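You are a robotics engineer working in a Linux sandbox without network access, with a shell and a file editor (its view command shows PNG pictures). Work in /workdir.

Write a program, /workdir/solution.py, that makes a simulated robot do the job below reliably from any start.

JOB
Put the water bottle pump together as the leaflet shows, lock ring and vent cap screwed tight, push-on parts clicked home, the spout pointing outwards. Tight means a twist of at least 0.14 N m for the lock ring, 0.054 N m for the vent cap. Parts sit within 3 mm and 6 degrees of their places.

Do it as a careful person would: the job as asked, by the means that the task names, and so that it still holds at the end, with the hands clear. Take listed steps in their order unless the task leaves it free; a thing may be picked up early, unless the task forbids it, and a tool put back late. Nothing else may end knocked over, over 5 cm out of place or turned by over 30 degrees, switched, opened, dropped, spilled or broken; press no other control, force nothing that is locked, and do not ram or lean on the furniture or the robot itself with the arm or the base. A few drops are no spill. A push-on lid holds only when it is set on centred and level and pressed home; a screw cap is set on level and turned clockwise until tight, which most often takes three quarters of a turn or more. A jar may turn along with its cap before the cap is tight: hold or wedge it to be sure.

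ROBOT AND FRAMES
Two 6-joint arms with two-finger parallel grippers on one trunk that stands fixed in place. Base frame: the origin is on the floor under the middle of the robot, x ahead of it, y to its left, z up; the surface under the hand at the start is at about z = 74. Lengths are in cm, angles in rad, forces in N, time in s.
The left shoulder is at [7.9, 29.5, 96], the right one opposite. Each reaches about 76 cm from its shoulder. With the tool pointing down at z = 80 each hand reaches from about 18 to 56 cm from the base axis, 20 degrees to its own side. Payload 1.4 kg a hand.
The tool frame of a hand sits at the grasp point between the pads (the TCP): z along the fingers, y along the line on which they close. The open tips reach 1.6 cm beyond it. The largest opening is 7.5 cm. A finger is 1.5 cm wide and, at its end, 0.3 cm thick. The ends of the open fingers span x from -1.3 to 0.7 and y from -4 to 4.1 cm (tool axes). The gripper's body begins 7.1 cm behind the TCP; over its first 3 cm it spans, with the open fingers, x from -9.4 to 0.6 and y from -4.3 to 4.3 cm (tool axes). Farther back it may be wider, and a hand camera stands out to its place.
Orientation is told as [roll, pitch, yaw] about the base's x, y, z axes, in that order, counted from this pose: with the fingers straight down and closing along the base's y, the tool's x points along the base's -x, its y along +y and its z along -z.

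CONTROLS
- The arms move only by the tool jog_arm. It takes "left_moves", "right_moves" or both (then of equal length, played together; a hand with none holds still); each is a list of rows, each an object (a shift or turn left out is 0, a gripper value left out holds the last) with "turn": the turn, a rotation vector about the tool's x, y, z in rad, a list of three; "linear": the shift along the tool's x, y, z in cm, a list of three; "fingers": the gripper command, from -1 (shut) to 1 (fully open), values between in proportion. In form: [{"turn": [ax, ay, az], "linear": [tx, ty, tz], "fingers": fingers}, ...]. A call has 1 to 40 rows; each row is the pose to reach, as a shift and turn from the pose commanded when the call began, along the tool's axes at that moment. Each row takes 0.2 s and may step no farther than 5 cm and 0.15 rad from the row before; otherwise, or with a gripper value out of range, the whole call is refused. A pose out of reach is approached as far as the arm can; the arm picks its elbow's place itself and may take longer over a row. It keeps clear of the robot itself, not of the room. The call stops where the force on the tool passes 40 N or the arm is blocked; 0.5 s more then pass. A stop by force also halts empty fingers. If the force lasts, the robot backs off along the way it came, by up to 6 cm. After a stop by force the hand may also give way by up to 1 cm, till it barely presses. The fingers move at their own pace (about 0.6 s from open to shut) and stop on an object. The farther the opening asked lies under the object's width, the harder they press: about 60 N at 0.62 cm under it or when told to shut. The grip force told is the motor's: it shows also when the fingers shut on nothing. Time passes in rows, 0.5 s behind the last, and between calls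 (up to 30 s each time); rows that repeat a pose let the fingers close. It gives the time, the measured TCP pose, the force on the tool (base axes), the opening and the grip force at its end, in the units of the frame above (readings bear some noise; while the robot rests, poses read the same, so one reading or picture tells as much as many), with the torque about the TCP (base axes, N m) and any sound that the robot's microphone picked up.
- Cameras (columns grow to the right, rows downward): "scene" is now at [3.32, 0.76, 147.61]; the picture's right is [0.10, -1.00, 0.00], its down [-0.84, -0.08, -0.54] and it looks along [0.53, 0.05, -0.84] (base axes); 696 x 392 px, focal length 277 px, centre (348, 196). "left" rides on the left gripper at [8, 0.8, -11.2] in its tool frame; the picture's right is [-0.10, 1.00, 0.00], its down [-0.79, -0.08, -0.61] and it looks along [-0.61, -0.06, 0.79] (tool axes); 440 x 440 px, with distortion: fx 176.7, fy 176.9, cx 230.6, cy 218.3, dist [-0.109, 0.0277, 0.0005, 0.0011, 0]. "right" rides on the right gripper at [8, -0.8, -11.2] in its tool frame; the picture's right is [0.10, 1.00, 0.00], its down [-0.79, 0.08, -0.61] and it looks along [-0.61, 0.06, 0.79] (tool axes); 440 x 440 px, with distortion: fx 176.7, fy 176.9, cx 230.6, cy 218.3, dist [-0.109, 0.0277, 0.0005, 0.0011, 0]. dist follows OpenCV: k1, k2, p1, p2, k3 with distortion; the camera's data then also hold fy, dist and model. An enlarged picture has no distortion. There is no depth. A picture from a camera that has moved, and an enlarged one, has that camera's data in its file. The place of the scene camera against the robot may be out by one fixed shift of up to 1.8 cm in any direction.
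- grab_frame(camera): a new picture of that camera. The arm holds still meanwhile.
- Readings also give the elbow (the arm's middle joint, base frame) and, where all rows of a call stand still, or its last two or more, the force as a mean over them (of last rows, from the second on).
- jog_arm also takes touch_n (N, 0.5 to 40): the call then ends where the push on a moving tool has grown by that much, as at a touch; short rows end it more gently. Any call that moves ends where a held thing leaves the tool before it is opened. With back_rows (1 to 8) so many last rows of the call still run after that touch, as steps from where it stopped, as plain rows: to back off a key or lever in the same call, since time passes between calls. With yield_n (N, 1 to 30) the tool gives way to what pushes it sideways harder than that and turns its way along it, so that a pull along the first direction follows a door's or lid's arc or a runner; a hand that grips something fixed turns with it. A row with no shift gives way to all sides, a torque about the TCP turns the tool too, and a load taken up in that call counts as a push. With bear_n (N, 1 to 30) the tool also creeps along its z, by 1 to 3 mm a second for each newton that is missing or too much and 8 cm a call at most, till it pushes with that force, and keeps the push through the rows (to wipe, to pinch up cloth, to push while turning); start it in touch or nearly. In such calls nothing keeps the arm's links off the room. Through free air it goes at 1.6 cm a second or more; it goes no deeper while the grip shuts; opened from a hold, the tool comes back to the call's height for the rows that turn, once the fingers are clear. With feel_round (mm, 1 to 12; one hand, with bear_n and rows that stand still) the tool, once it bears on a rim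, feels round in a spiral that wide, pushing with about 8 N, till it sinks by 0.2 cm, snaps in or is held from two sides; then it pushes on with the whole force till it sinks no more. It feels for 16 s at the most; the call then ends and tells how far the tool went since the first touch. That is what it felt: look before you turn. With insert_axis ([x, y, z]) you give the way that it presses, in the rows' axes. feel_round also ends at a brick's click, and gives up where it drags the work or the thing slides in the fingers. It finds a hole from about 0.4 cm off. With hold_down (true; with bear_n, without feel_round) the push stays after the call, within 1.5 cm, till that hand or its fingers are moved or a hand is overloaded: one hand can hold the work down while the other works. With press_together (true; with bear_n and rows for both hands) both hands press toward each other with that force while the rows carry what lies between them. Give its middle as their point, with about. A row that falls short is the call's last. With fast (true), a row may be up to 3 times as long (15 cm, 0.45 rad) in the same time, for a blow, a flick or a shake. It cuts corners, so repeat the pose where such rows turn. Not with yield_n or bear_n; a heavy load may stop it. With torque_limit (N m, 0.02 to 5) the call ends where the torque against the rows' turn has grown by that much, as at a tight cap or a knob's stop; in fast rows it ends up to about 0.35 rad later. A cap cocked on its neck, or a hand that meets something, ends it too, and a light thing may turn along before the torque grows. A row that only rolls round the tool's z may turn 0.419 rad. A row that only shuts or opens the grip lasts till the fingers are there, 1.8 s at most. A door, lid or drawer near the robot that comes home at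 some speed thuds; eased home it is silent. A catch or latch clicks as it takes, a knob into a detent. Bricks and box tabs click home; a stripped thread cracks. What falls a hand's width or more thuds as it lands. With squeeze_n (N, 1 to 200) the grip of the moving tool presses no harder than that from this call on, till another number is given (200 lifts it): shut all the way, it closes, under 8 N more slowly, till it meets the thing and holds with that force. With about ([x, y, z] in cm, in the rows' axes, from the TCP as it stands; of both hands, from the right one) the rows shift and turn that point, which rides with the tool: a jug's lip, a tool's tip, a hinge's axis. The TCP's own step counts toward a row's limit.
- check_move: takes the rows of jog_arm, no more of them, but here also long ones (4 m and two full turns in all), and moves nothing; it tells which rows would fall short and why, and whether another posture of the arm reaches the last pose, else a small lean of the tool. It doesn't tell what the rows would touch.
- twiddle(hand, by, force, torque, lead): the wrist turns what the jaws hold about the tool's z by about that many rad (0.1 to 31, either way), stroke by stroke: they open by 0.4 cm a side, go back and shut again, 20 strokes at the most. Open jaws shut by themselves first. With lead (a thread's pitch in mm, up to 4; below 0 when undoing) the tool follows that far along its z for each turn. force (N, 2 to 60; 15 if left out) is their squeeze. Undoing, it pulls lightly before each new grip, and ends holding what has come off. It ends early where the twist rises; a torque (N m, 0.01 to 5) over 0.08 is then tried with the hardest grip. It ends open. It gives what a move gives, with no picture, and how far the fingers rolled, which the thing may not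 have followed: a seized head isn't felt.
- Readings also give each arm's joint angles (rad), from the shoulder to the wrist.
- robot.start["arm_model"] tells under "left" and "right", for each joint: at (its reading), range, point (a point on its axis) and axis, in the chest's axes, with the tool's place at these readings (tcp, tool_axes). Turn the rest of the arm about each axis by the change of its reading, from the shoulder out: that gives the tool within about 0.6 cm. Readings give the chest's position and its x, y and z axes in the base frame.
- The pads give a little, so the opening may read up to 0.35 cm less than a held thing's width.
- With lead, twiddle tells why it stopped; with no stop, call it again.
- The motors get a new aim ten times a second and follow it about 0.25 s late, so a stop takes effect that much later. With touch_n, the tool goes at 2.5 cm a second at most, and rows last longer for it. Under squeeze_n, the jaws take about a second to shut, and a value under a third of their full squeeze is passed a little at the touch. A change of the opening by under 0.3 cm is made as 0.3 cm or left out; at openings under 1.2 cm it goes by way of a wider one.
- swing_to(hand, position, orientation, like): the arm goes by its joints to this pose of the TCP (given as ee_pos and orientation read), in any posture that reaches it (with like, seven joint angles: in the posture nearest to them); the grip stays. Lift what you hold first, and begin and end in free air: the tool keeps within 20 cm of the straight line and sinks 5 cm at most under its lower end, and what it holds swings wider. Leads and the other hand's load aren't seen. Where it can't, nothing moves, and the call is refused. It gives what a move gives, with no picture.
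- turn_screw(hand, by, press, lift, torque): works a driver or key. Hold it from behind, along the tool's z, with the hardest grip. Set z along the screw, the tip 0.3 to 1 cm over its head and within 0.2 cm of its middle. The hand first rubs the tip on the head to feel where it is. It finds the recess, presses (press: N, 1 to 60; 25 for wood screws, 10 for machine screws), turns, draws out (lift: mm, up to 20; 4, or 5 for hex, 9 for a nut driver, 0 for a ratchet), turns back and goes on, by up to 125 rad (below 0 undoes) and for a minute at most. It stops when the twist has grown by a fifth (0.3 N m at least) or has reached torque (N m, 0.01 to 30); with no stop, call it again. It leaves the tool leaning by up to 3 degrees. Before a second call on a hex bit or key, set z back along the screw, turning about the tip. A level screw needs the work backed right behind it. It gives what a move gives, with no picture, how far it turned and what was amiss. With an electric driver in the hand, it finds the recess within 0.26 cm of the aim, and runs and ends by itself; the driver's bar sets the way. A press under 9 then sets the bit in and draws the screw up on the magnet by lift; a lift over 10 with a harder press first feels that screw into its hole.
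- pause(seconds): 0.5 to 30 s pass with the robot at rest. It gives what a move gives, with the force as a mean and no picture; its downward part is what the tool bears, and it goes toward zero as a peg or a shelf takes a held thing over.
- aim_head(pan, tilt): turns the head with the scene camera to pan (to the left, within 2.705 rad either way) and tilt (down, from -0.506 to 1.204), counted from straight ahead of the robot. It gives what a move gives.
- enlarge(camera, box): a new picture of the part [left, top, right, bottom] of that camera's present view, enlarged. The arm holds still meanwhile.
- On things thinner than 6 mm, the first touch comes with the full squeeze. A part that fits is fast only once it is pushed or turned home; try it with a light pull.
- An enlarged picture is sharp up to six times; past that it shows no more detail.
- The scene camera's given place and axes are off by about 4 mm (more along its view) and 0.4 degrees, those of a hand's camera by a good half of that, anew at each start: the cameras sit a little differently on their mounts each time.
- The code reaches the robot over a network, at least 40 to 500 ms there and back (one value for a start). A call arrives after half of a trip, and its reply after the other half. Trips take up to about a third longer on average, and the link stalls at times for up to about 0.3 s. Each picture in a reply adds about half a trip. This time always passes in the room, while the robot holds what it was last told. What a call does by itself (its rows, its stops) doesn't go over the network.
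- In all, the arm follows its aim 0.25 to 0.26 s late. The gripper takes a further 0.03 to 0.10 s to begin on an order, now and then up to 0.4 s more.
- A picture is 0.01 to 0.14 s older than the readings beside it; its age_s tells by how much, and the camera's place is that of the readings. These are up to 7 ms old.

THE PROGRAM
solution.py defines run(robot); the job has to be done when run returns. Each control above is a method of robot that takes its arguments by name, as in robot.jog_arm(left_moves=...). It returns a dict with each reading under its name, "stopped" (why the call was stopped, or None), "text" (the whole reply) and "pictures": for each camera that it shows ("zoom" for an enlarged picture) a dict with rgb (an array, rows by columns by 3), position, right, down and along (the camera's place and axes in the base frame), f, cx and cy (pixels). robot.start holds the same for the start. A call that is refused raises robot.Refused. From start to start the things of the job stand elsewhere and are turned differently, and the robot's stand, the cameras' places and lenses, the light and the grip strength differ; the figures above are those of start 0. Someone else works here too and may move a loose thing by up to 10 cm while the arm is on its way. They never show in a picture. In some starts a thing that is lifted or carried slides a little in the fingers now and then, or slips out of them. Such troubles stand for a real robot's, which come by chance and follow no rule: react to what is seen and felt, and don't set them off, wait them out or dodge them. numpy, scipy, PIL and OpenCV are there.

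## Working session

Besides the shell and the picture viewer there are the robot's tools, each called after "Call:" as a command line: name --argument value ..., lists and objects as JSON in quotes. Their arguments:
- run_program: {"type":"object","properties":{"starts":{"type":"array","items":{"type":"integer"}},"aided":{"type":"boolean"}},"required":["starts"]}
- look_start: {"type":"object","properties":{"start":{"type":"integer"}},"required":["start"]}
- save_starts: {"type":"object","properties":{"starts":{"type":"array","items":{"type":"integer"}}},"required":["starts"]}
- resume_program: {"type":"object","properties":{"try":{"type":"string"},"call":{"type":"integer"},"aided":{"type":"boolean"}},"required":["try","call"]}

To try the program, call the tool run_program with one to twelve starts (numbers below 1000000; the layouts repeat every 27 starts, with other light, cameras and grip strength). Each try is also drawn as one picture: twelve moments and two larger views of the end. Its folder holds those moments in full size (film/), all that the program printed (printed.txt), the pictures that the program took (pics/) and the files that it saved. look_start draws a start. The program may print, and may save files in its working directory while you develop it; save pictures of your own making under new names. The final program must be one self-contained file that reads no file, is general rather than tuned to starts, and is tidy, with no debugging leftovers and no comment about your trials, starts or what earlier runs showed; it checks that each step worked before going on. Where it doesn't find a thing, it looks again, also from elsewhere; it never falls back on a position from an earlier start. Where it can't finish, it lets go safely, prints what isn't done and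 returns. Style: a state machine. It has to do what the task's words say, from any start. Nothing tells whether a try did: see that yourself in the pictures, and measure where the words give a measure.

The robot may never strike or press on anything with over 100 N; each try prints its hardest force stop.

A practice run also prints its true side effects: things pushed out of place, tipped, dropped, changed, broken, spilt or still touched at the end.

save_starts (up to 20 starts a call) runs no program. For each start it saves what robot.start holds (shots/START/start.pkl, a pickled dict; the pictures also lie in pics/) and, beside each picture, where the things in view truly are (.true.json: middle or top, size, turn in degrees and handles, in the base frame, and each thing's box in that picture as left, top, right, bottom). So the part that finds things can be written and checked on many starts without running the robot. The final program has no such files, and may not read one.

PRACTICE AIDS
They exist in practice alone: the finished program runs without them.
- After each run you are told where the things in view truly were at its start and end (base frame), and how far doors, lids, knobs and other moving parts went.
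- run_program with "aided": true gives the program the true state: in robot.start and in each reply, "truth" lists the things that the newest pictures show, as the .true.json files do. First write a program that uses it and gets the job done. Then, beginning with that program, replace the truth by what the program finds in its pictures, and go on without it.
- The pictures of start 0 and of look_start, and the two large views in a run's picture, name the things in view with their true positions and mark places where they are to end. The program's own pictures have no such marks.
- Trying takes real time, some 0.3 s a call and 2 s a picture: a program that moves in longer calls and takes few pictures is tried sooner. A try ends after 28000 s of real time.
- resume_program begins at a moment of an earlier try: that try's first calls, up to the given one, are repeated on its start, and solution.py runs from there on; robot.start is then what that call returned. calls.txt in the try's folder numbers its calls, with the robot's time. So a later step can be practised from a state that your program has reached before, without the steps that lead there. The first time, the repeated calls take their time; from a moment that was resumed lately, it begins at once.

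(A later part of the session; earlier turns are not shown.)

```bash
cd /workdir && cat src/k_bench.py
```

```text
# ---------------------------------------------------------------- arranging things
# The pump is light. For screwing, and for work on one of its arms, the other hand holds it by an arm.

RING_LEAN = -0.4        # the hand that turns the lock ring leans away from the holding one


class Bench(Hands):
    """Decides where things are put, and gets a part into the hand that fits it."""

    def free_spots(self, part):
        """Places on the table, each with its distance from the nearest other thing, edge or wall."""
        table = self.sight.table
        spots = np.array([(x, y, TABLE) for x in np.arange(22, 62, 2.0) for y in np.arange(-40, 41, 2.0)])
        columns = self.room(self.arms[0], [part]).columns
        clear = (cdist(spots[:, :2], columns[:, :2]) - columns[:, 2]).min(1, initial=20.0)
        return spots, np.min([clear, table.inside(spots) - 1, table.from_walls(spots) - 3, 44 - abs(spots[:, 1])], axis=0)

    def staging(self, part, taker):
        """Free places (cost, spot) from which that arm can take the part easily."""
        spots, clear = self.free_spots(part)
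        clear -= part.kind.radius
        reach = np.linalg.norm((spots - taker.chain.points[0])[:, :2], axis=1)
        pump = 20.0 if part is self.body or not self.body.known else np.linalg.norm(spots - self.body.middle, axis=1)
        cost = np.maximum(abs(reach - 37) - 5, 0) / 4 + np.maximum(5 - clear, 0) + np.maximum(19 - pump, 0) / 3
        usable = np.flatnonzero((clear > 1.5) & (reach > 25) & (reach < 49) & (pump > 9))
        return [(cost[i], spots[i]) for i in usable]

    def midway(self, part):
        """Other free places (cost, spot, no turn), the best being those that both arms get at."""
        spots, clear = self.free_spots(part)
        clear -= part.kind.radius
        reach = np.max([np.linalg.norm((spots - arm.chain.points[0])[:, :2], axis=1) for arm in self.arms], axis=0)
        cost = np.maximum(reach - 48, 0) / 4 + np.maximum(6 - clear, 0)
        usable = np.flatnonzero((clear > 1.5) & (np.linalg.norm((spots - part.middle)[:, :2], axis=1) > 6))
        return [(cost[i], spots[i], None) for i in usable]

    def placing(self, grasp, part, places, useful=None, T=None):
        """The cost and pose of the best place (cost, spot, turn or None) at which the grasp can set the part down.

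        The turn counts from T, by default the way in which the part rested."""
        arm, T = grasp.arm, set_down(part.kind, grasp.rest) if T is None else T
        room, best, tried = self.room(arm, [part, self.dish if part.kind is BALL else part], True), (np.inf, None), 0
        for cost, spot, given in sorted(places, key=lambda place: place[0]):
            if cost >= best[0] or tried > (12 if best[1] is not None else 150):
                break
            if norm(spot - arm.chain.points[0]) > 72:
                continue
            ahead = azimuth(spot - arm.chain.points[0]) - tool_yaw(T @ grasp.tool)
            for turn in [ahead + t for t in (0, 0.6, -0.6, 1.2, -1.2)] if given is None else [given]:
                R = rot(turn * EZ)
                place = pose(spot + R @ (T[:3, 3] - (*apply(T, part.kind.middle)[:2], TABLE)), R @ T[:3, :3])
                if arm.joints_for(grasp.above(place @ grasp.tool), 0.08) is not None:
                    tried += 1
                    clear = standing(room, grasp, place @ grasp.tool)
                    if clear is not None and cost + 2.5 - clear < best[0] and (useful is None or useful(place)):
                        best = (cost + 2.5 - clear, place)
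        return None if best[1] is None else best

    def move(self, part, places, useful=None):
        """Carries a part to one of these places. Tells if there was a way."""
        grasp, place = self.choose_grasp(part, lambda grasp: self.placing(grasp, part, places, useful))
        if grasp is not None:
            self.pick(part, grasp)
            self.put_down(grasp.arm, place)
        return grasp is not None

    def put_away(self, arm):
        """Sets down what the hand holds, where it came from if that is still free."""
        part, grasp = arm.load, arm.grasp
        origin = apply(grasp.rest, part.kind.middle)
        origin[2] = TABLE + (min(grasp.rest[2, 3] - TABLE, DISH_FLOOR) if part.kind is BALL else 0)
        found = self.placing(grasp, part, [(-3, origin, 0.0)] + [(*place, None) for place in self.staging(part, arm)])
        if found is None:
            raise Setback(f"nowhere to put the {part.kind.name}")
        self.put_down(arm, found[1])

    # ------------------------------------------------------------ where the pump has to stand

    def room_then(self, arm, kind):
        """The arm's room by the time that this kind of part is fitted."""
        return self.room(arm, [self.parts[k] for k in (BODY, *STEPS[:STEPS.index(kind) + 1])], alone=True)

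    def holding(self, helper, kind, at):
        """The grasp by which the helper holds the pump, standing at that pose, for work on this kind of part."""
        T = tip_at(4.6 * kind.brace * EX, tool_axes(np.pi * (kind.brace > 0), 0.76))
        return Grasp(helper, at, at @ T, 1.76 if kind.brace > 0 else CAP.width, TABLE + 6.5)

    def work_room(self, worker, kind, at, screwing=False):
        """The worker's room with the pump at that pose; None if it has to be held and can't be."""
        room = self.room_then(worker, kind)
        if kind.brace and (screwing or kind is not RING):
            grasp = self.holding(self.partner(worker), kind, at)
            q = grasp.arm.joints_for(at @ grasp.tool)
            if q is None:
                return None
            room.other = grasp.arm.beads(q, grasp.opening)
        return room

    def approaches(self, room, kind, tool, at, spare=0.0):
        """The cost and the part's seated pose for each way in which the arm, holding it so, can fit it."""
        for turn in np.arange(24) * np.pi / 12 if kind.round else [0]:
            place = kind.seat @ pose(R=rot(turn * EZ))
            if kind.allows(tool_yaw(place @ tool)):
                down, up = (room.arm.joints_for(lifted(at @ place, h) @ tool, 0.1 + spare) for h in (0, kind.entry + 4.5))
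                bend = 0 if down is None or up is None else room.arm.chain.bend(down)
                if bend > 0.6 + 2 * spare:
                    clear = min(2.5, *(room.clearance(q, kind.width + 1.5) for q in (down, up)))
                    if clear > 0.5 + 5 * spare:
                        awkward = 0.5 * abs(down[5]) + 3 * abs(down[4] - np.pi / 2) + 6 * max(0.9 - bend, 0)
                        yield 2.5 - clear + awkward, place

    def turning(self, worker, kind, at):
        """The worker's grasp in the middle of a stroke on the ring or cap, its lean and the strokes' yaws."""
        room, lean = self.work_room(worker, kind, at, screwing=True), RING_LEAN if kind is RING else kind.lean
        centre, yaw = apply(at @ kind.seat, (kind.hold - TIP) * EZ), azimuth(-at[:3, 0])
        yaws = [] if room is None else sweep(room, centre, lean, yaw, 0.55, min(kind.width + 1.8, OPENING))
        T = tip_at(centre + kind.thread * EZ, tool_axes(np.mean(yaws) if len(yaws) else yaw, lean))
        return Grasp(worker, at, T, kind.width, TABLE + PUMP_TOP), lean, yaws

    def can_work(self, worker, kind, at, spare=0.0):
        """Whether that arm can do this step with the pump standing at that pose."""
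        if kind.brace:
            grasp, around = self.holding(self.partner(worker), kind, at), self.room_then(self.partner(worker), kind)
            around.columns[:, 2] += 8 * spare
            if standing(around, grasp, at @ grasp.tool, spare) is None:
                return False
        if kind.thread:
            grasp, _, yaws = self.turning(worker, kind, at)
            if len(yaws) < 6 + 25 * spare or worker.joints_for(grasp.above(at @ grasp.tool), 0.05 + spare) is None:
                return False
        return any(self.approaches(self.work_room(worker, kind, at), kind, from_above(kind), at, spare))

    def stations(self, kinds, spare):
        """Places (cost, spot, turn) for the pump at which one arm can do all these steps."""
        spots, clear = self.free_spots(self.body)
        options, found, now = [], [], azimuth(self.body.pose[:3, 0])
        brace = sum(kind.brace for kind in kinds)
        for worker in self.arms:
            own, other = ((spots - arm.chain.points[0])[:, :2] for arm in (worker, self.partner(worker)))
            near, far = np.linalg.norm(own, axis=1), np.linalg.norm(other, axis=1)
            cost = np.maximum(11 - clear, 0) / 2 + np.maximum(abs(near - 38) - 4, 0) / 3
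            cost += np.maximum(abs(far - 50) - 6, 0) / 3 if brace else np.maximum(far - 44, 0) / 10
            for i in np.flatnonzero((clear > 4.5) & (near > 25) & (near < 50) & (far < 68 if brace else True)):
                yaw = azimuth(other[i]) + np.pi * (brace > 0)
                options += [(cost[i] + abs(t), worker, spots[i], yaw + t)
                            for t in (np.arange(-1.2, 1.3, 0.3) if brace else [now - yaw])]
        columns = self.room(self.arms[0], [self.body]).columns
        for cost, worker, spot, yaw in sorted(options, key=lambda option: option[0])[:2500]:
            at = pose(spot, rot(yaw * EZ))
            ends = apply(at, [OUTLET * EX, VENT * EX]) if brace else [spot]
            if (cdist(np.array(ends)[:, :2], columns[:, :2]) - columns[:, 2]).min(initial=9) > (2.5 if brace else 7.5):
                if all(self.can_work(worker, kind, at, spare) for kind in kinds[::-1]):
                    found.append((cost, apply(at, BODY.middle * (1, 1, 0)), yaw - now if brace else None))
            if len(found) >= 30:
                break
        return found

    def station(self, kind):
        """The arms that can do this step. If there is none, it moves the pump instead, for the steps to come too."""
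        ahead = STEPS[STEPS.index(kind):STEPS.index(CAP) + 1] or STEPS[STEPS.index(kind):]
        needed = 2 if kind is BELLOWS else 1        # the pump isn't carried while the bellows is loose
        workers = [arm for arm in self.arms
                   if all(self.can_work(arm, ahead[i], self.body.pose, 0.03 * i) for i in range(needed))]
        if workers:
            return workers
        halfway = []
        for count, spare in [(n, 0.1) for n in range(len(ahead), needed - 1, -1)] + [(needed, 0.04)]:
            places = self.stations(ahead[:count], spare)
            if places and self.move(self.body, places):
                return []
            halfway += [(cost, spot, wrap(turn) * share) for cost, spot, turn in places[:8] if turn is not None
                        for share in (0.5, 0.5 - np.pi / max(abs(wrap(turn)), 1))]
        if not self.move(self.body, halfway) and not self.move(self.body, self.midway(self.body)):
            raise Setback("no place for the pump")
        return []

    # ------------------------------------------------------------ bringing a part

    def meeting(self, giver, part, tool, spare=0.0):
        """The cost, the part's nearly upright pose in the air and the taker's grasp for handing the part over."""
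        kind, taker, best = part.kind, self.partner(giver), (np.inf, None, None)
        if tool[0 if kind is SPOUT else 2, 0] > -0.6 - 4 * spare:       # the giver's hand has to be right side up
            return None
        hand = from_above(kind) if kind is SPOUT else from_above(kind, azimuth(tool[:3, 2]))
        grasp = Grasp(taker, pose(TABLE * EZ), pose(TABLE * EZ) @ hand, kind.width, TABLE + kind.height)
        rooms = [self.room(arm, [part], alone=True) for arm in (giver, taker)]
        for tilt, z, lead in itertools.product((0.22, 0.35, 0.5), (84, 88, 91, 81), (0, 0.35, -0.35, 0.7, -0.7)):
            for x, y in itertools.product((36, 42, 31, 47, 26), (6, 13, 0, 19, -6, -12)):
                spot = np.array([x, taker.sign * y, z])
                yaw = azimuth(spot - giver.chain.points[0]) + lead
                T = pose(spot, rot(tilt * heading(yaw + np.pi / 2)) @ rot((yaw - azimuth(tool[:3, 2])) * EZ))
                q, back = (giver.joints_for(T @ tool @ pose(-d * EZ), 0.12 + spare) for d in (0, 5))
                if q is not None and back is not None and taker.joints_for(T @ hand, 0.12 + spare) is not None:
                    clear = min(rooms[0].clearance(j, 4.0, apply(inv(tool), kind.skin)) for j in (q, back))
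                    if clear > 1.8 + 10 * spare and standing(rooms[1], grasp, T @ hand, 0.03 + spare) is not None:
                        cost = 3 * tilt + abs(z - 84) / 8 + abs(lead) / 2 + abs(taker.joints_for(T @ hand)[5]) / 2
                        best = min(best, (cost, T, grasp), key=lambda b: b[0])
            if best[1] is not None:
                return best[0], best[1:]
        return None

    def hand_over(self, giver):
        """Turns what the hand holds upright, and lets the other hand take it from above."""
        part = giver.load
        self.sight.look(giver, part)
        plan = self.meeting(giver, part, inv(part.local))
        if plan is None:
            raise Setback(f"the {part.kind.name} can't be handed over as it is held")
        T, grasp = plan[1]
        self.travel(giver, giver.joints_for(T @ inv(part.local)))
        if not self.sight.look(giver, part) | self.sight.look(self.sight.head, part):
            raise Setback(f"the {part.kind.name} can't be seen in the hand")
        self.take(part, grasp)
        self.release(giver, 1.6)
        giver.slide_to(giver.pose @ pose(-5 * EZ))
        self.check_load(grasp.arm)
        self.park(giver)

    def tipping(self, grasp, part):
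        """The cost and pose for setting a part down, with the hand leant the other way, so that it tips upwards."""
        T = grasp.rest @ grasp.tool
        for lean in (-0.78, -0.65, -0.5) if grasp.slant > 0.7 and abs(T[2, 1]) < 0.1 else ():
            hand = pose(R=tool_axes(tool_yaw(T), lean))
            tipped = hand @ inv(grasp.tool)
            if tipped[2, 2] > grasp.rest[2, 2] + 0.6:
                lowest = min(apply(tipped, part.kind.skin)[:, 2].min(), -tip_at(0 * EZ, hand[:3, :3])[2, 3] - 0.1)
                places = [(*place, None) for place in self.staging(part, grasp.arm)]
                found = self.placing(grasp, part, places, T=lifted(tipped, TABLE - lowest))
                if found is not None:
                    return found
        return None

    def bring(self, part, workers):
        """Gets the part into the hand of one of these arms, which it returns, or else goes a step towards that."""
        kind, at = part.kind, self.body.pose
        rooms = {arm: self.work_room(arm, kind, at) for arm in (self.arms if kind is BALL else workers)}

        @per_grasp
        def fitting(grasp):
            if grasp.arm in rooms and grasp.slant < (1.0 if kind is BALL else 0.25):
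                return min(self.approaches(rooms[grasp.arm], kind, grasp.tool, at), key=lambda a: a[0], default=None)
            return None

        @per_grasp
        def passing(grasp):
            plan = self.meeting(grasp.arm, part, grasp.tool, spare=0.05)
            return plan and (plan[0] + 3 * (self.partner(grasp.arm) not in workers), plan[1])

        long = kind in (PIPE, SPOUT)
        cost = fitting if part.upright else passing if long else per_grasp(lambda grasp: self.tipping(grasp, part))
        grasp, plan = self.choose_grasp(part, cost)
        if grasp is None:
            targets = self.targets(part, part.pose, workers if part.upright else self.arms, cost)
            if not self.move(part, *targets) and not self.move(part, self.midway(part)):
                raise Setback(f"no way to bring the {kind.name}")
            return None
        self.pick(part, grasp)
        arm = grasp.arm
        if cost is fitting:
            return arm
        if cost is passing:
            self.hand_over(arm)
            arm = self.partner(arm)
            if arm in workers:
                return arm
            found = self.placing(arm.grasp, part, *self.targets(part, arm.grasp.rest, workers, fitting))
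            plan = (found or self.placing(arm.grasp, part, self.midway(part)) or (None, None))[1]
        if plan is None:
            raise Setback(f"nowhere to put the {kind.name}")
        self.put_down(arm, plan)
        return None

    def targets(self, part, rest, takers, cost):
        """Places for a part that rests so, and a test of whether one of these arms finds a useful grasp there."""
        kind, places, tested = part.kind, [], {}
        rooms = [self.room(arm, [part], alone=True) for arm in takers]
        standing_up = abs(rest[2, 2]) > 0.9
        plain = kind.round and standing_up

        def useful(T):
            key = (*T[:2, 3].round(), *(() if plain else T[:2, :3].round(1).flat))
            if key not in tested:
                tested[key] = any((standing(room, grasp, T @ grasp.tool, 0.05) or 0) > 1.2 and cost(grasp) is not None
                                  for room in rooms for grasp in grasps(room.arm, part, T))
            return tested[key]

        axis = azimuth(rest[:3, 0 if kind is SPOUT else 2]) + np.pi * (kind is SPOUT and standing_up or kind not in (PIPE, SPOUT))
        for arm in takers:
            for effort, spot in self.staging(part, arm):
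                ahead = azimuth(spot - arm.chain.points[0])
                places += [(effort, spot, None)] if plain else [
                    (effort + abs(t) / 2, spot, ahead + t - axis) for t in (0, 0.7, -0.7, 1.3, -1.3)]
        return places, useful


def per_grasp(cost):
    """Remembers a cost that depends only on the arm and on how it holds the part."""
    known = {}

    def remembered(grasp):
        key = (grasp.arm, *grasp.tool[:3].round(1).flat)
        if key not in known:
            known[key] = cost(grasp)
        return known[key]
    return remembered
```

```bash
cd /workdir && cat src/e_chain.py src/f_belief.py
```

```text
# ---------------------------------------------------------------- kinematics

REAL_JOINTS = [0, 1, 3, 4, 5, 6]


class Chain:
    """An arm as the robot describes it: a turret, three parallel joints, a wrist and a roll."""

    def __init__(self, start, side):
        model = start["arm_model"][side]
        chest = pose(start["chest position"], np.array(start["chest axes"]).T)
        self.low, self.high = np.array(model["range"])[REAL_JOINTS].T
        self.points = apply(chest, np.array(model["point"])[REAL_JOINTS])
        self.axes = np.array([unit(chest[:3, :3] @ model["axis"][j]) for j in REAL_JOINTS])
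        self.tool = chest @ pose(model["tcp"], Rotation.from_matrix(np.array(model["tool_axes"]).T).as_matrix())
        self.tool, self.points, self.axes = self.unfold(-np.array(model["at"])[REAL_JOINTS])
        self.wrist = self.points[4] + self.axes[4] * ((self.points[5] - self.points[4]) @ self.axes[4])
        self.wrist_in_tool = apply(inv(self.tool), self.wrist)
        self.links = np.diff([complex(p[2], p[0]) for p in (*self.points[1:4], self.wrist)])

    def unfold(self, q):
        """The tool's pose, and a point on each joint's axis with its direction."""
        R, t, points, axes = np.eye(3), np.zeros(3), [], []
        for p, a, angle in zip(self.points, self.axes, q):
            points.append(R @ p + t)
            axes.append(R @ a)
            R = R @ rot(a * angle)
            t = points[-1] - R @ p
        return pose(t, R) @ self.tool, np.array(points), np.array(axes)

    def forward(self, q):
        return self.unfold(q)[0]

    def jacobian(self, q, point):
        """How the joints shift and turn a point that rides with the tool."""
        _, points, axes = self.unfold(q)
        return np.vstack([np.cross(axes, point - points).T, axes.T])

    def inverse(self, T):
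        """The joint angles for a tool pose, elbow up and ranges unchecked; None beyond the arm's length."""
        base, (upper, fore, last) = self.points[0], self.links
        w = apply(T, self.wrist_in_tool) - base
        turret = azimuth(w)
        R = rot(-turret * EZ) @ T[:3, :3]
        pitch = np.arctan2(R[0, 2], R[2, 2])
        bend = np.arccos(np.clip(R[:, 2] @ self.tool[:3, 2], -1, 1))
        roll = rotvec(rot(-bend * self.axes[4]) @ rot(-pitch * EY) @ R @ self.tool[:3, :3].T) @ self.axes[5]
        shoulder = self.points[1] - base
        d = complex(w[2] - shoulder[2], np.hypot(w[0], w[1]) - shoulder[0]) - last * np.exp(1j * pitch)
        c = (abs(d) ** 2 - abs(upper) ** 2 - abs(fore) ** 2) / (2 * abs(upper) * abs(fore))
        if abs(c) > 1:
            return None
        elbow = np.arccos(c) - np.angle(fore / upper)
        lift = np.angle(d / (upper + fore * np.exp(1j * elbow)))
        return np.array([turret * self.axes[0, 2], lift, elbow, wrap(pitch - lift - elbow), bend, roll])

    def bend(self, q):
        """How far the elbow is from being straight; a nearly straight arm can't be set finely."""
        return q[2] + np.angle(self.links[1] / self.links[0])

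    def room(self, q):
        """How far the joints are from their ends."""
        return min((q - self.low).min(), (self.high - q).min(), self.bend(q) / 2)


# ---------------------------------------------------------------- what is believed about the scene

def lever(origin, point):
    """How a shift and a turn about origin appear at point."""
    x, y, z = point - origin
    A = np.eye(6)
    A[:3, 3:] = [[0, z, -y], [-z, 0, x], [y, -x, 0]]
    return A


def twice(R):
    A = np.zeros((6, 6))
    A[:3, :3] = A[3:, 3:] = R
    return A


def variance(*sigmas):
    return np.diag(np.square(np.hstack(sigmas)))


class Belief:
    """A Kalman filter over the errors of the arms, the scene camera and the parts' poses.

    Each owner of errors has correct(step), and terms(point), which tells how they move that point."""

    def __init__(self):
        self.slots, self.cov = {}, np.zeros((0, 0))

    def start(self, owner, cov):
        if owner not in self.slots:
            self.slots[owner] = np.arange(len(cov)) + len(self.cov)
            self.cov = np.pad(self.cov, (0, len(cov)))
        self.fade(owner, np.zeros(len(cov)), cov)

    def fade(self, owner, keep, noise):
        slot = self.slots[owner]
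        self.cov[slot] *= keep[:, None]
        self.cov[:, slot] *= keep
        self.cov[np.ix_(slot, slot)] += noise

    def rows(self, thing, against, point):
        """How all errors show in the pose of one thing against another."""
        H = np.zeros((6, len(self.cov)))
        for sign, source in ((1, thing), (-1, against)):
            for owner, block in source.terms(point):
                H[:, self.slots[owner]] += sign * block
        return H

    def update(self, H, info, pull):
        """Takes in a measurement, given by its information matrix and that times its residual."""
        PH = self.cov @ H.T
        gain = PH @ np.linalg.inv(np.eye(6) + info @ H @ PH)
        step = gain @ pull
        self.cov -= gain @ info @ PH.T
        self.cov = (self.cov + self.cov.T) / 2
        for owner, slot in self.slots.items():
            owner.correct(step[slot])


class Part:
    """A part and its pose: on the table, or in the frame of the hand or the body that carries it."""

    def __init__(self, kind, belief):
        self.kind, self.belief = kind, belief
        self.local, self.parent, self.fitted = None, None, []

    @property
    def pose(self):
        return self.local if self.parent is None else self.parent.pose @ self.local

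    @property
    def known(self):
        return self.local is not None and getattr(self.parent, "known", True)

    @property
    def loose(self):
        """Whether it stands about, on the table or on the pump, neither carried nor counted as fitted."""
        on_part = isinstance(self.parent, Part) and self.parent.loose and self not in self.parent.fitted
        return self.local is not None and (self.parent is None or on_part)

    @property
    def middle(self):
        return apply(self.pose, self.kind.middle)

    @property
    def upright(self):
        return self.pose[2, 2] > 0.97

    def put(self, T, parent, cov):
        self.attach(T if parent is None else inv(parent.pose) @ T, parent, cov)

    def attach(self, local, parent, cov):
        self.forget()
        self.parent, self.local = parent, local
        self.belief.start(self, cov)

    def forget(self):
        if isinstance(self.parent, Part) and self in self.parent.fitted:
            self.parent.fitted.remove(self)
        self.parent = self.local = None

    def rest(self, T, within=0.3):
        """Stands or lies on the table at about T."""
        exact = 0.003 if abs(T[2, 2]) > 0.97 else 0.02
        self.put(T, None, variance(within, within, 3 * exact + 0.02, exact, exact, min(within / 5, 0.3)))

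    def loosen(self, cov):
        self.belief.fade(self, np.ones(6), cov)

    def correct(self, step):
        if self.local is not None:
            if self.kind is BALL:       # only its middle matters
                step = np.r_[step[:3] + cross(step[3:], self.local[:3, :3] @ BALL.middle), 0, 0, 0]
            self.local = nudged(self.local, step)

    def terms(self, point):
        block = lever(self.pose[:3, 3], point)
        if self.parent is None:
            return [(self, block)]
        return [(self, block @ twice(self.parent.pose[:3, :3])), *self.parent.terms(point)]

    def members(self):
        """Its kind and the kinds of the parts fitted to it, with their poses in its frame."""
        return [(self.kind, np.eye(4))] + [(part.kind, part.local) for part in self.fitted]

    def bears(self, kind):
        return any(part.kind is kind for part in self.fitted)

    def shapes(self):
        return [(kind.shape, at) for kind, at in self.members()]

    def skin(self):
        return np.vstack([apply(at, kind.skin) for kind, at in self.members()])

    def columns(self):
        """Upright columns (x, y, radius, top) that cover it."""
        T = self.pose
        if not self.upright:
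            p = apply(T, self.skin())
            return np.c_[p[:, :2], np.full(len(p), 0.2), p[:, 2]]
        tops = np.vstack([np.c_[apply(T @ at, np.c_[k.bulk[:, 0], 0 * k.bulk[:, 0], k.bulk[:, 2]]), k.bulk[:, 3]]
                          for k, at in self.members()])
        return tops[:, [0, 1, 3, 2]]
```

```bash
cd /workdir && cat src/g_arm.py src/d_fit.py
```

```text
# ---------------------------------------------------------------- moving an arm
# The joints are soft springs with friction: a joint comes to rest a lag short of its aim.
# All moves are therefore made in joint space, with the aim led by that lag.

STIFFNESS = np.array([80, 80, 80, 10, 10, 10]) * 100.0          # N cm / rad
RUN_UP = np.array([0.008, 0.04, 0.018, 0.025, 0.025, 0.025])    # a joint is set finely from this far back
EASE = np.array([0.003, 0, 0.008, 0.017, 0.009, 0.008])         # and then its aim is eased off, so that it stays
HOVER = 0.03                                                    # the shoulder's turn for the last descent
LAG = np.array([[7, 29, 11, 25, 20, 15], [7, 29, 23, 25, 20, 15]]) / 1000      # going back, going forward
MOST_LAG = np.array([15, 60, 45, 55, 50, 65]) / 1000
SHOULDER = np.arange(6) == 1
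SLACK = np.array([0.0008, 0.0008, 0.001, 0.002, 0.002, 0.002])


class Setback(Exception):
    """Something didn't go as planned, and the step has to be taken up again."""


class Blocked(Setback):
    """An arm has met something."""


class Link:
    """The robot; every reply updates both arms, and a click that is heard is noted."""

    def __init__(self, robot):
        self.robot, self.arms, self.clicked = robot, [], False

    def call(self, name, **arguments):
        reply = getattr(self.robot, name)(**arguments)
        if "left_ee_pos" in reply:
            self.clicked |= bool(re.search("heard:.*(snap|click)", reply["text"]))
            for arm in self.arms:
                arm.read(reply)
                if reply["stopped"]:        # a stop of either arm resets the commands of both
                    arm.lose_aim()
        return reply


class Arm:
    """An arm with its gripper and camera. q are the joints as read, aim as commanded, pose is the true tool pose."""

    def __init__(self, link, side, belief):
        start = link.robot.start
        self.link, self.side, self.belief, self.chain = link, side, belief, Chain(start, side)
        self.sign = 1 if side == "left" else -1
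        self.way = np.array([1, 1, 1, -1, 1, 1])
        self.lag = LAG.copy()
        # Joint offsets, backlash, sag, passing slack, the base's pose and the tool's.
        self.errors = np.r_[np.zeros(6), [-0.002, -0.001, -0.001, -0.004, -0.004, -0.004], np.zeros(21)]
        belief.start(self, variance([0.03] * 6, [0.002] * 6, [0.006] * 3, SLACK, [0.4] * 3, [0.008] * 3,
                                    [0.25] * 3, [0.006] * 3))
        self.q = self.aim = np.array(start[side + "_joint angles"])[REAL_JOINTS]
        self.read(start)
        self.aim, self.strain, self.aim_known = self.q.copy(), np.zeros(6), True
        self.load, self.grasp, self.held_width, self.mount_error = None, None, 0.0, np.eye(4)
        self.lens = {key: value for key, value in start["pictures"][side].items() if key != "rgb"}
        self.mount, self.wood = inv(self.reading) @ camera_frame(self.lens), np.zeros(3)
        self.home = np.array([-0.35, -0.15, 1.75, 1.2, np.pi / 2, 0])
        link.arms.append(self)

    # ------------------------------------------------------------ where it is

    def read(self, reply):
        def own(name):
            return np.array(reply[f"{self.side}_{name}"], float)
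        self.reading = pose(own("ee_pos"), Rotation.from_euler("xyz", own("orientation")).as_matrix() @ DOWN)
        q = self.chain.inverse(self.reading)
        coarse = own("joint angles")[REAL_JOINTS]
        q = coarse if q is None or abs(q - coarse).max() > 0.02 else q
        keep = np.ones(len(self.errors))
        keep[15:21] = np.exp(-np.sqrt(abs(q - self.q)))
        self.errors *= keep
        self.belief.fade(self, keep, variance(np.zeros(15), SLACK * np.sqrt(1 - keep[15:21] ** 2), np.zeros(12)))
        self.q, self.width, self.grip_force = q, float(own("width")), float(own("grip_force"))
        self.wrench = np.r_[own("ft_force"), 100 * own("ft_torque")]

    def joint_terms(self, q, play):
        """How the first 21 errors turn the joints."""
        pitch = np.cumsum(q[1:4])
        arms = np.sin(pitch + np.angle(self.chain.links)) * (1, 1, 0.8)
        sag = np.zeros((6, 3))
        sag[1:4] = np.diag(np.cumsum(arms[::-1])[::-1])
        return np.c_[np.eye(6), np.diag(play), sag, np.eye(6)]

    def ends(self):
        base = pose(self.chain.points[0])
        return nudged(base, self.errors[21:27]) @ inv(base), nudged(np.eye(4), self.errors[27:])

    @property
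    def play(self):
        return np.tanh((self.aim - self.q) / 0.006)

    def pose_at(self, q, play=None):
        base, tool = self.ends()
        return base @ self.chain.forward(q + self.joint_terms(q, self.way if play is None else play) @ self.errors[:21]) @ tool

    @property
    def pose(self):
        return self.pose_at(self.q, self.play)

    def joints_for(self, T, room=0.06):
        """The joints, as read, that put the tool at T; None if it can't get there."""
        base, tool = self.ends()
        q = self.chain.inverse(inv(base) @ T @ inv(tool))
        if q is not None:
            q = q - self.joint_terms(q, self.way) @ self.errors[:21]
            if self.chain.room(q) >= room:
                return q
        return None

    def terms(self, point):
        T = self.pose
        joints = self.chain.jacobian(self.q + self.errors[:6], point) @ self.joint_terms(self.q, self.play)
        return [(self, np.c_[joints, lever(self.chain.points[0], point), lever(T[:3, 3], point) @ twice(T[:3, :3])])]

    def correct(self, step):
        self.errors += step

    def believed(self, told=None):
        """Where the hand's camera truly is, given where the robot says it is."""
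        return self.pose @ inv(self.mount_error) @ (self.mount if told is None else inv(self.reading) @ told)

    def beads(self, q=None, width=None, own_view=False):
        """Spheres that cover the arm: the fingers first, then the hand and the links."""
        q, width = self.q if q is None else q, self.width if width is None else width
        T, points, _ = self.chain.unfold(q + self.joint_terms(q, self.way) @ self.errors[:21])
        base, tool = self.ends()
        fingers = FINGER_BEADS + (0, width / 2, 0, 0)
        lens = np.zeros((0, 4)) if own_view else [np.r_[self.mount[:3, 3], 1.8]]
        hand = np.vstack([fingers, fingers * (1, -1, 1, 1), HAND_BEADS, lens])
        links = [np.r_[points[i] + s * (points[i + 1] - points[i]), 4.2] for i in (1, 2) for s in (0.25, 0.5, 0.75, 1)]
        links = np.array([*links, np.r_[points[4], 3.8]])
        return np.vstack([np.c_[apply(base @ T @ tool, hand[:, :3]), hand[:, 3]],
                          np.c_[apply(base, links[:, :3]), links[:, 3]]])

    def screens(self, own_view):
        """The arm as shapes that hide things from a camera."""
        T = self.pose
        rest = self.beads(own_view=own_view)[2 * len(FINGER_BEADS) + 12:]
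        return [*[(FINGER_HULLS[s], T @ pose(s * self.width / 2 * EY)) for s in (-1, 1)], (PALM, T),
                ([Beads(rest)], np.eye(4))]

    # ------------------------------------------------------------ commands

    def run(self, aims, width=None, **options):
        """Takes the aim through these joint angles, a row or more for each."""
        path, last = [], self.aim
        for aim in aims:
            step = gap(self.chain.forward(aim), self.chain.forward(last))
            count = 1 + int(max(norm(step[:3]) / 3.6, norm(step[3:]) / 0.125, abs(aim - last).max() / 0.14))
            path += [last + (aim - last) * (i + 1) / count for i in range(count)]
            last = aim
        fingers = {} if width is None else {"fingers": float(np.clip(2 * width / OPENING - 1, -1, 1))}
        for first in range(0, len(path), 40):
            back = inv(self.chain.forward(self.aim))
            poses = [back @ self.chain.forward(aim) for aim in path[first:first + 40]]
            rows = [{"linear": T[:3, 3].tolist(), "turn": rotvec(T[:3, :3]).tolist(), **fingers} for T in poses]
            self.aim = path[first:first + 40][-1].copy()
            reply = self.link.call("jog_arm", **{self.side + "_moves": rows}, **options)
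            short = re.search(r"short by ([\d.]+) cm and ([\d.]+) rad", reply["text"])
            self.aim_known &= not short
            if reply["stopped"]:
                raise Blocked(f"the {self.side} arm {reply['stopped']}")
            if short and (float(short[1]) > 0.3 or float(short[2]) > 0.12):
                self.lose_aim()
                raise Setback(f"the {self.side} arm fell {short[0]}")

    def lose_aim(self):
        self.aim, self.strain, self.aim_known = self.q.copy(), np.zeros(6), False

    def lead(self, way):
        """The lag of each joint when it goes that way."""
        return np.where(way > 0, self.lag[1], -self.lag[0]) * (way != 0)

    def learn_lag(self, aim, way):
        for j in np.flatnonzero(way):
            at = int(way[j] > 0), j
            self.lag[at] += 0.6 * (np.clip((aim[j] - self.q[j]) * way[j], LAG[at] / 3, MOST_LAG[j]) - self.lag[at])

    def follow(self, path, width=None, strains=None, **options):
        """Takes the joints themselves through these angles; strains are their deflections by a push."""
        aims, last, mark = [], self.q, self.q
        lead = np.clip(self.aim - self.q - self.strain, -self.lag[0] - 0.005, self.lag[1] + 0.005)
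        if path[0][1] < self.q[1] - 0.002 and lead[1] > -self.lag[0, 1] / 2 and strains is None:
            aims += [np.where(SHOULDER, self.q - self.lag[0], self.q + lead)] * 2       # or the hand would dip at first
        for q, strain in zip(path, strains or [np.zeros(6)] * len(path)):
            going = abs(q - mark) > 0.002
            lead, mark = np.where(going, self.lead(np.sign(q - mark)), lead), np.where(going, q, mark)
            if abs(q - last).max() > 0.12:
                aims.append(last + lead + 0.15 * (q - last))
            aims.append(q + lead + strain)
            last, self.strain = q, strain
        self.run(aims, width, **options)

    def strain_for(self, q, point, force):
        """The deflection of the joints that pushes down at point with this force."""
        return -force * self.chain.jacobian(q + self.errors[:6], point)[2] / STIFFNESS

    def find_aim(self):
        """After a stop the commanded pose is in doubt; a move to an absolute pose, in free air, settles it."""
        if not self.aim_known or self.chain.bend(self.q) < 0 or (abs(self.aim - self.q) > MOST_LAG + 0.02).any():
            self.lose_aim()
            self.aim[1:4] += max(0.3 - self.chain.bend(self.q), 0) * np.array([-0.6, 1, -0.4])
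            T = self.chain.forward(self.aim)
            reply = self.link.call("swing_to", hand=self.side, position=T[:3, 3].tolist(),
                                   orientation=Rotation.from_matrix(T[:3, :3] @ DOWN).as_euler("xyz").tolist(),
                                   like=np.insert(self.aim, 2, 0).tolist())
            self.aim_known = not reply["stopped"]

    def line(self, T, step=1.2):
        """The joints along the straight way from here to T; None if part of it is out of reach."""
        here = self.pose
        d = gap(T, here)
        count = 1 + int(max(norm(d[:3]) / step, norm(d[3:]) / 0.1))
        path = [self.joints_for(nudged(here, d * (i + 1) / count), room=0.03) for i in range(count)]
        return None if any(q is None for q in path) else path

    def slide_to(self, T, width=None, step=1.2, **options):
        path = self.line(T, step)
        if path is None:
            raise Setback(f"the {self.side} arm can't go straight there")
        self.follow(path, width, **options)

    def eased(self):
        """The aim, taken back so far that no joint is about to slip."""
        return self.q + np.clip(self.aim - self.q, EASE - LAG[0] - (0, 0, 0.003, 0, 0, 0), LAG[1] - EASE)

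    def set_joints(self, target, chosen):
        """Sets the chosen joints finely: each steps back and comes up from its usual side."""
        way = self.way * chosen
        behind = (target - self.q) * way > np.minimum(RUN_UP, 0.025)
        back = np.where(behind, self.q + self.lead(way), target - way * RUN_UP + self.lead(-way))
        back = np.where(chosen, back, self.eased())
        end = np.where(chosen, target + self.lead(way), self.eased())
        self.run([back, back, back, (back + end) / 2, end, end, end, end - way * EASE])
        self.learn_lag(end, way)

    def nearest(self, T, point, chosen, weights):
        """The joints that come nearest to T when only the chosen ones turn, and the weighted miss at point."""
        local, q = apply(inv(T), point), self.q.copy()
        play = np.where(chosen, self.way, self.play)
        for _ in range(4):
            here = self.pose_at(q, play)
            miss = weights * np.r_[point - apply(here, local), gap(T, here)[3:]]
            J = weights[:, None] * self.chain.jacobian(q + self.errors[:6], apply(here, local))[:, chosen]
            q[chosen] += np.linalg.lstsq(J, miss, rcond=None)[0]
        return q, miss

    def hover(self, T, point, within=0.08, tilt=0.02, turn=0.05, height=HOVER):
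        """Stands so that the shoulder alone, coming down, takes the tool to T. Tells if it had to move."""
        weights = 1 / np.array([within, within, within, tilt, tilt, turn])
        for attempt in range(8):
            for joints, enough in (([1], 1.0), ([0, 1, 3], 0.7), ([0, 1, 3, 4, 5], 0.7), (range(6), np.inf)):
                chosen = np.isin(range(6), joints)
                q, miss = self.nearest(T, point, chosen, weights)
                if max(norm(miss[:3]), norm(miss[3:5]), abs(miss[5])) < enough * (1 + 0.1 * attempt):
                    break
            if abs(q - self.q).max() > 0.35 or self.chain.room(q) < 0.02 or self.chain.bend(q) < 0.15:
                raise Setback(f"the {self.side} arm can't be set there")
            q[1] -= height
            chosen &= abs(q - self.q) > 0.0004
            chosen[1] = abs(q[1] - self.q[1]) > 0.3 * height
            if not chosen.any():
                return attempt > 0
            if attempt >= 3 and (abs(q - self.q) > 0.8 * RUN_UP).sum() >= 2:
                self.aim_known = False
                raise Setback(f"the {self.side} arm doesn't go where it is sent")
            self.set_joints(q, chosen)
        return True

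    def descend(self, T, point):
        """Comes down from hovering, by the shoulder alone, till point is at its height or touches."""
        def missing():
            return self.nearest(T, point, SHOULDER, np.array([0, 0, 1, 0, 0, 0]))[0][1] - self.q[1]

        end = np.where(SHOULDER, self.q + missing() + max(self.lag[1, 1], 0.024), self.eased())
        self.run([self.eased(), (self.eased() + end) / 2, end])
        for _ in range(2):
            if missing() > 0.003:
                self.run([self.aim + SHOULDER * (missing() + 0.002)])

    def sink(self, T, point, depth):
        """Goes straight down the line of T by depth, by the shoulder and the wrist alone."""
        top = apply(self.pose @ inv(T), point)[2] - point[2]
        moving, weights = np.isin(range(6), [1, 3]), np.array([1, 1, 3, 0, 0, 0])
        heights = top - np.linspace(0, depth, 1 + int(np.ceil(depth / 0.3)))[1:]
        self.follow([self.nearest(lifted(T, h), point + h * EZ, moving, weights)[0] for h in heights])

    def bear(self, point, force):
        """Pushes straight down at point, from where it is, and keeps pushing."""
        rest = self.q + self.lead(self.way) * (0, 1, 0, 0.5, 0, 0)
        self.strain = self.strain_for(self.q, point, force)
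        self.run([rest + share * self.strain for share in (0.2, 0.4, 0.6, 0.8, 0.9, 1, 1, 1)])

    def rub(self, point, force):
        """Pushes down at point and stirs it in a growing spiral; the soft wrist takes up most of the stirring."""
        moving, weights = np.isin(range(6), [0, 3]), np.array([1, 1, 0, 0, 0, 0])
        shifts = [(0.15 + 0.018 * i) * heading(i * np.pi / 4) for i in range(28)] + [np.zeros(3)] * 3
        path = [self.nearest(pose(shift) @ self.pose, point + shift, moving, weights)[0] for shift in shifts]
        self.follow(path, strains=[self.strain_for(self.q, point, force)] * len(path))
        self.relax()

    def relax(self, width=None):
        strain, self.strain = self.strain, np.zeros(6)
        self.run([self.q + share * strain for share in (0.7, 0.35, 0)], width)

    def circle(self, centre, lean, yaw, press=0.0):
        """Turns the hand slowly to this yaw, its fingertips round centre, pressing down meanwhile, and lets it settle."""
        turn = wrap(yaw - tool_yaw(self.pose))
        yaws = np.linspace(yaw - turn, yaw, 2 + int(abs(turn) / 0.05))[1:]
        path = [self.joints_for(tip_at(centre, tool_axes(y, lean)), 0.03) for y in (*yaws, yaw, yaw)]
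        if any(q is None for q in path):
            raise Setback(f"the {self.side} arm can't turn there")
        self.follow(path, strains=[self.strain_for(q, centre, press * min(1, (i + 1) / 2)) for i, q in enumerate(path)])

    def open(self, width):
        """Eases off first, since fingers that open under a push jam on what they touch."""
        self.relax()
        with contextlib.suppress(Blocked):
            return self.run([self.aim] * 2, min(width, OPENING))
        self.run([self.aim] * 2, min(width, OPENING))

    def shut(self, force):
        self.run([self.aim] * 3, 0, squeeze_n=force)

# ---------------------------------------------------------------- fitting shapes to pictures

def camera_frame(picture):
    axes = np.array([picture["right"], picture["down"], picture["along"]], float).T
    return pose(picture["position"], Rotation.from_matrix(axes).as_matrix())


class View:
    """An undistorted picture with its camera."""

    def __init__(self, picture):
        self.frame = self.told = camera_frame(picture)
        self.f, self.centre = float(picture["f"]), np.array([picture["cx"], picture["cy"]], float) - 0.5
        self.rgb = np.ascontiguousarray(picture["rgb"])
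        self.size = np.array(self.rgb.shape[1::-1])
        r, g, b = cv2.split(cv2.GaussianBlur(self.rgb.astype(np.float32), (0, 0), 0.8))
        self.planes = cv2.merge([(r + g + b) / 3, 1.2 * (r - g), 1.2 * (b - g)])

    @property
    def eye(self):
        return self.frame[:3, 3]

    def project(self, points):
        c = apply(inv(self.frame), points)
        return self.centre + self.f * c[..., :2] / np.maximum(c[..., 2:], 1e-3)

    def ray(self, pixel):
        return self.frame[:3, :3] @ unit(np.r_[(np.asarray(pixel) - self.centre) / self.f, 1])

    def on_plane(self, pixel, z):
        d = self.ray(pixel)
        return self.eye + d * (z - self.eye[2]) / min(d[2], -1e-3)

    def inside(self, pixels, margin=2):
        return ((pixels > margin) & (pixels < self.size - 1 - margin)).all(-1)

    def sample(self, image, pixels):
        return cv2.remap(image, pixels.astype(np.float32), None, cv2.INTER_LINEAR, borderMode=cv2.BORDER_REPLICATE)


class Outline:
    """The visible edges of some things in a view, and how they move with the first thing's pose."""

    def __init__(self, view, things, screens=(), spacing=5.0):
        origin = things[0][1][:3, 3]
        step = spacing * norm(view.eye - origin) / view.f
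        rows = []
        for shape, T in things:
            e = np.vstack([piece.edges(apply(inv(T), view.eye), step) for piece in shape])
            R = T[:3, :3]
            rows.append(np.c_[apply(T, e[:, :3]), e[:, 3:6] @ R.T, e[:, 6:9] @ R.T, e[:, 9]])
        e = np.vstack(rows)
        e = e[view.inside(view.project(e[:, :3]))]
        e = e[~hidden([*things, *screens], e[:, :3] + 0.025 * e[:, 6:9], view.eye)]
        self.points, self.weight = e[:, :3], e[:, 9]
        self.pixels = view.project(self.points)
        t = view.project(self.points + 0.01 * e[:, 3:6]) - self.pixels
        self.along = t / np.maximum(np.linalg.norm(t, axis=1, keepdims=True), 1e-9)
        self.across = np.c_[self.along[:, 1], -self.along[:, 0]]
        depth = apply(inv(view.frame), self.points)[:, 2:]
        g = np.c_[view.f * self.across, -((self.pixels - view.centre) * self.across).sum(1)] / depth
        g = g @ view.frame[:3, :3].T
        self.jacobian = np.c_[g, np.cross(self.points - origin, g)]

    def find_edges(self, view, reach, keep=5):
        """For each point, the offsets across the outline of the clearest edges, and their clearness."""
        s = np.arange(-reach - 2, reach + 3)
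        line = self.pixels[:, None] + s[None, :, None] * self.across[:, None]
        profile = sum(view.sample(view.planes, line + k * self.along[:, None]) for k in (-1.5, 0, 1.5)) / 3
        g = np.linalg.norm(profile[:, 2:] - profile[:, :-2], axis=2) / 2
        left, mid, right = g[:, :-2], g[:, 1:-1], g[:, 2:]
        contrast = mid / (0.02 * profile[:, 2:-2, 0] + 1.2)
        clear = np.where((mid > left) & (mid >= right), contrast ** 2 / (1 + contrast ** 2), 0)
        clear *= np.sqrt(mid / (ndimage.maximum_filter1d(g, 9, axis=1)[:, 1:-1] + 1e-6))
        offset = s[2:-2] + 0.5 * (right - left) / np.maximum(2 * mid - left - right, 1e-6)
        best = np.argsort(-clear, axis=1)[:, :keep]
        return np.take_along_axis(np.clip(offset, -reach, reach), best, 1), np.take_along_axis(clear, best, 1)


class Fit:
    """A fitted pose, the share of the outline that lies on edges, and the pose's information matrix."""

    def __init__(self, T, score, count, info):
        self.T, self.score, self.count, self.info = T, score, count, info


def spread(shift, tilt, turn=None, axis=EZ):
    """The information matrix of a pose known to within a shift, a tilt of the axis and a turn about it."""
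    info = np.zeros((6, 6))
    info[:3, :3] = np.diag(np.ones(3) / np.square(shift))
    along = np.outer(axis, axis)
    info[3:, 3:] = (np.eye(3) - along) / tilt ** 2 + along / (tilt if turn is None else turn) ** 2
    return info


def refine(view, things, T, prior, screens=(), blurs=(5, 2.5, 1.3, 0.9), expected=None):
    """Fits things, given as (shape, pose in the first one's frame), to the picture's edges from pose T."""
    expected = T if expected is None else expected
    fit = Fit(T, 0.0, 0, np.zeros((6, 6)))
    for blur in blurs:
        line = Outline(view, [(shape, T @ at) for shape, at in things], screens)
        if len(line.points) < 10:
            return Fit(T, 0.0, 0, np.zeros((6, 6)))
        offset, clear = line.find_edges(view, int(2.5 * blur) + 2)
        J, d, off = line.jacobian, np.zeros(6), gap(T, expected)
        for sigma in blur * np.array([1.2, 1, 1, 0.8, 0.8, 0.7, 0.7]):
            miss = offset - (J @ d)[:, None]
            p = clear * np.exp(-0.5 * (miss / sigma) ** 2)
            total = p.sum(1) + 1e-9
            w = line.weight * total / (total + 0.25) / (4 * sigma ** 2)
            info = J.T @ (w[:, None] * J)
            d += np.linalg.solve(info + prior, J.T @ (w * (p * miss).sum(1) / total) - prior @ (off + d))
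        T = nudged(T, d)
        near = (clear * np.exp(-0.5 * ((offset - (J @ d)[:, None]) / 1.2) ** 2)).max(1)
        fit = Fit(T, float(near @ line.weight / line.weight.sum()), len(near), info)
    return fit


def slide(view, things, T, reach, screens=(), count=3):
    """The poses within reach of T, across the line of sight, at which the outline meets most edges."""
    line = Outline(view, [(shape, T @ at) for shape, at in things], screens)
    if len(line.points) < 10:
        return []
    if not hasattr(view, "directed"):
        small = cv2.GaussianBlur(view.planes, (0, 0), 1.0)
        gx, gy = (cv2.Sobel(small, cv2.CV_32F, *o, ksize=1) / 2 for o in ((1, 0), (0, 1)))
        level = (0.02 * small[..., 0] + 1.2) ** 2
        xx, xy, yy = ((a * b).sum(2) / level for a, b in ((gx, gx), (gx, gy), (gy, gy)))
        view.directed = [cv2.GaussianBlur(m / (1 + xx + yy), (0, 0), 1.5)[::2, ::2] for m in (xx - yy, 2 * xy)]
    depth = apply(inv(view.frame), T[:3, 3])[2]
    n = int(np.clip(reach * view.f / depth / 2, 2, 100))
    a, b = (np.pad(m, n) for m in view.directed)
    total = np.zeros((2 * n + 1, 2 * n + 1), np.float32)
    for (u, v), (nx, ny), w in zip((line.pixels / 2).round().astype(int), line.across, line.weight):
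        window = np.s_[v:v + 2 * n + 1, u:u + 2 * n + 1]
        total += w * (nx * nx - ny * ny) * a[window] + w * 2 * nx * ny * b[window]
    peaks = np.argwhere(total == ndimage.maximum_filter(total, 7))
    peaks = peaks[np.argsort(-total[tuple(peaks.T)])][:count]
    return [nudged(T, np.r_[view.frame[:3, :2] @ (2.0 * (p[::-1] - n)) * depth / view.f, 0, 0, 0]) for p in peaks]
```

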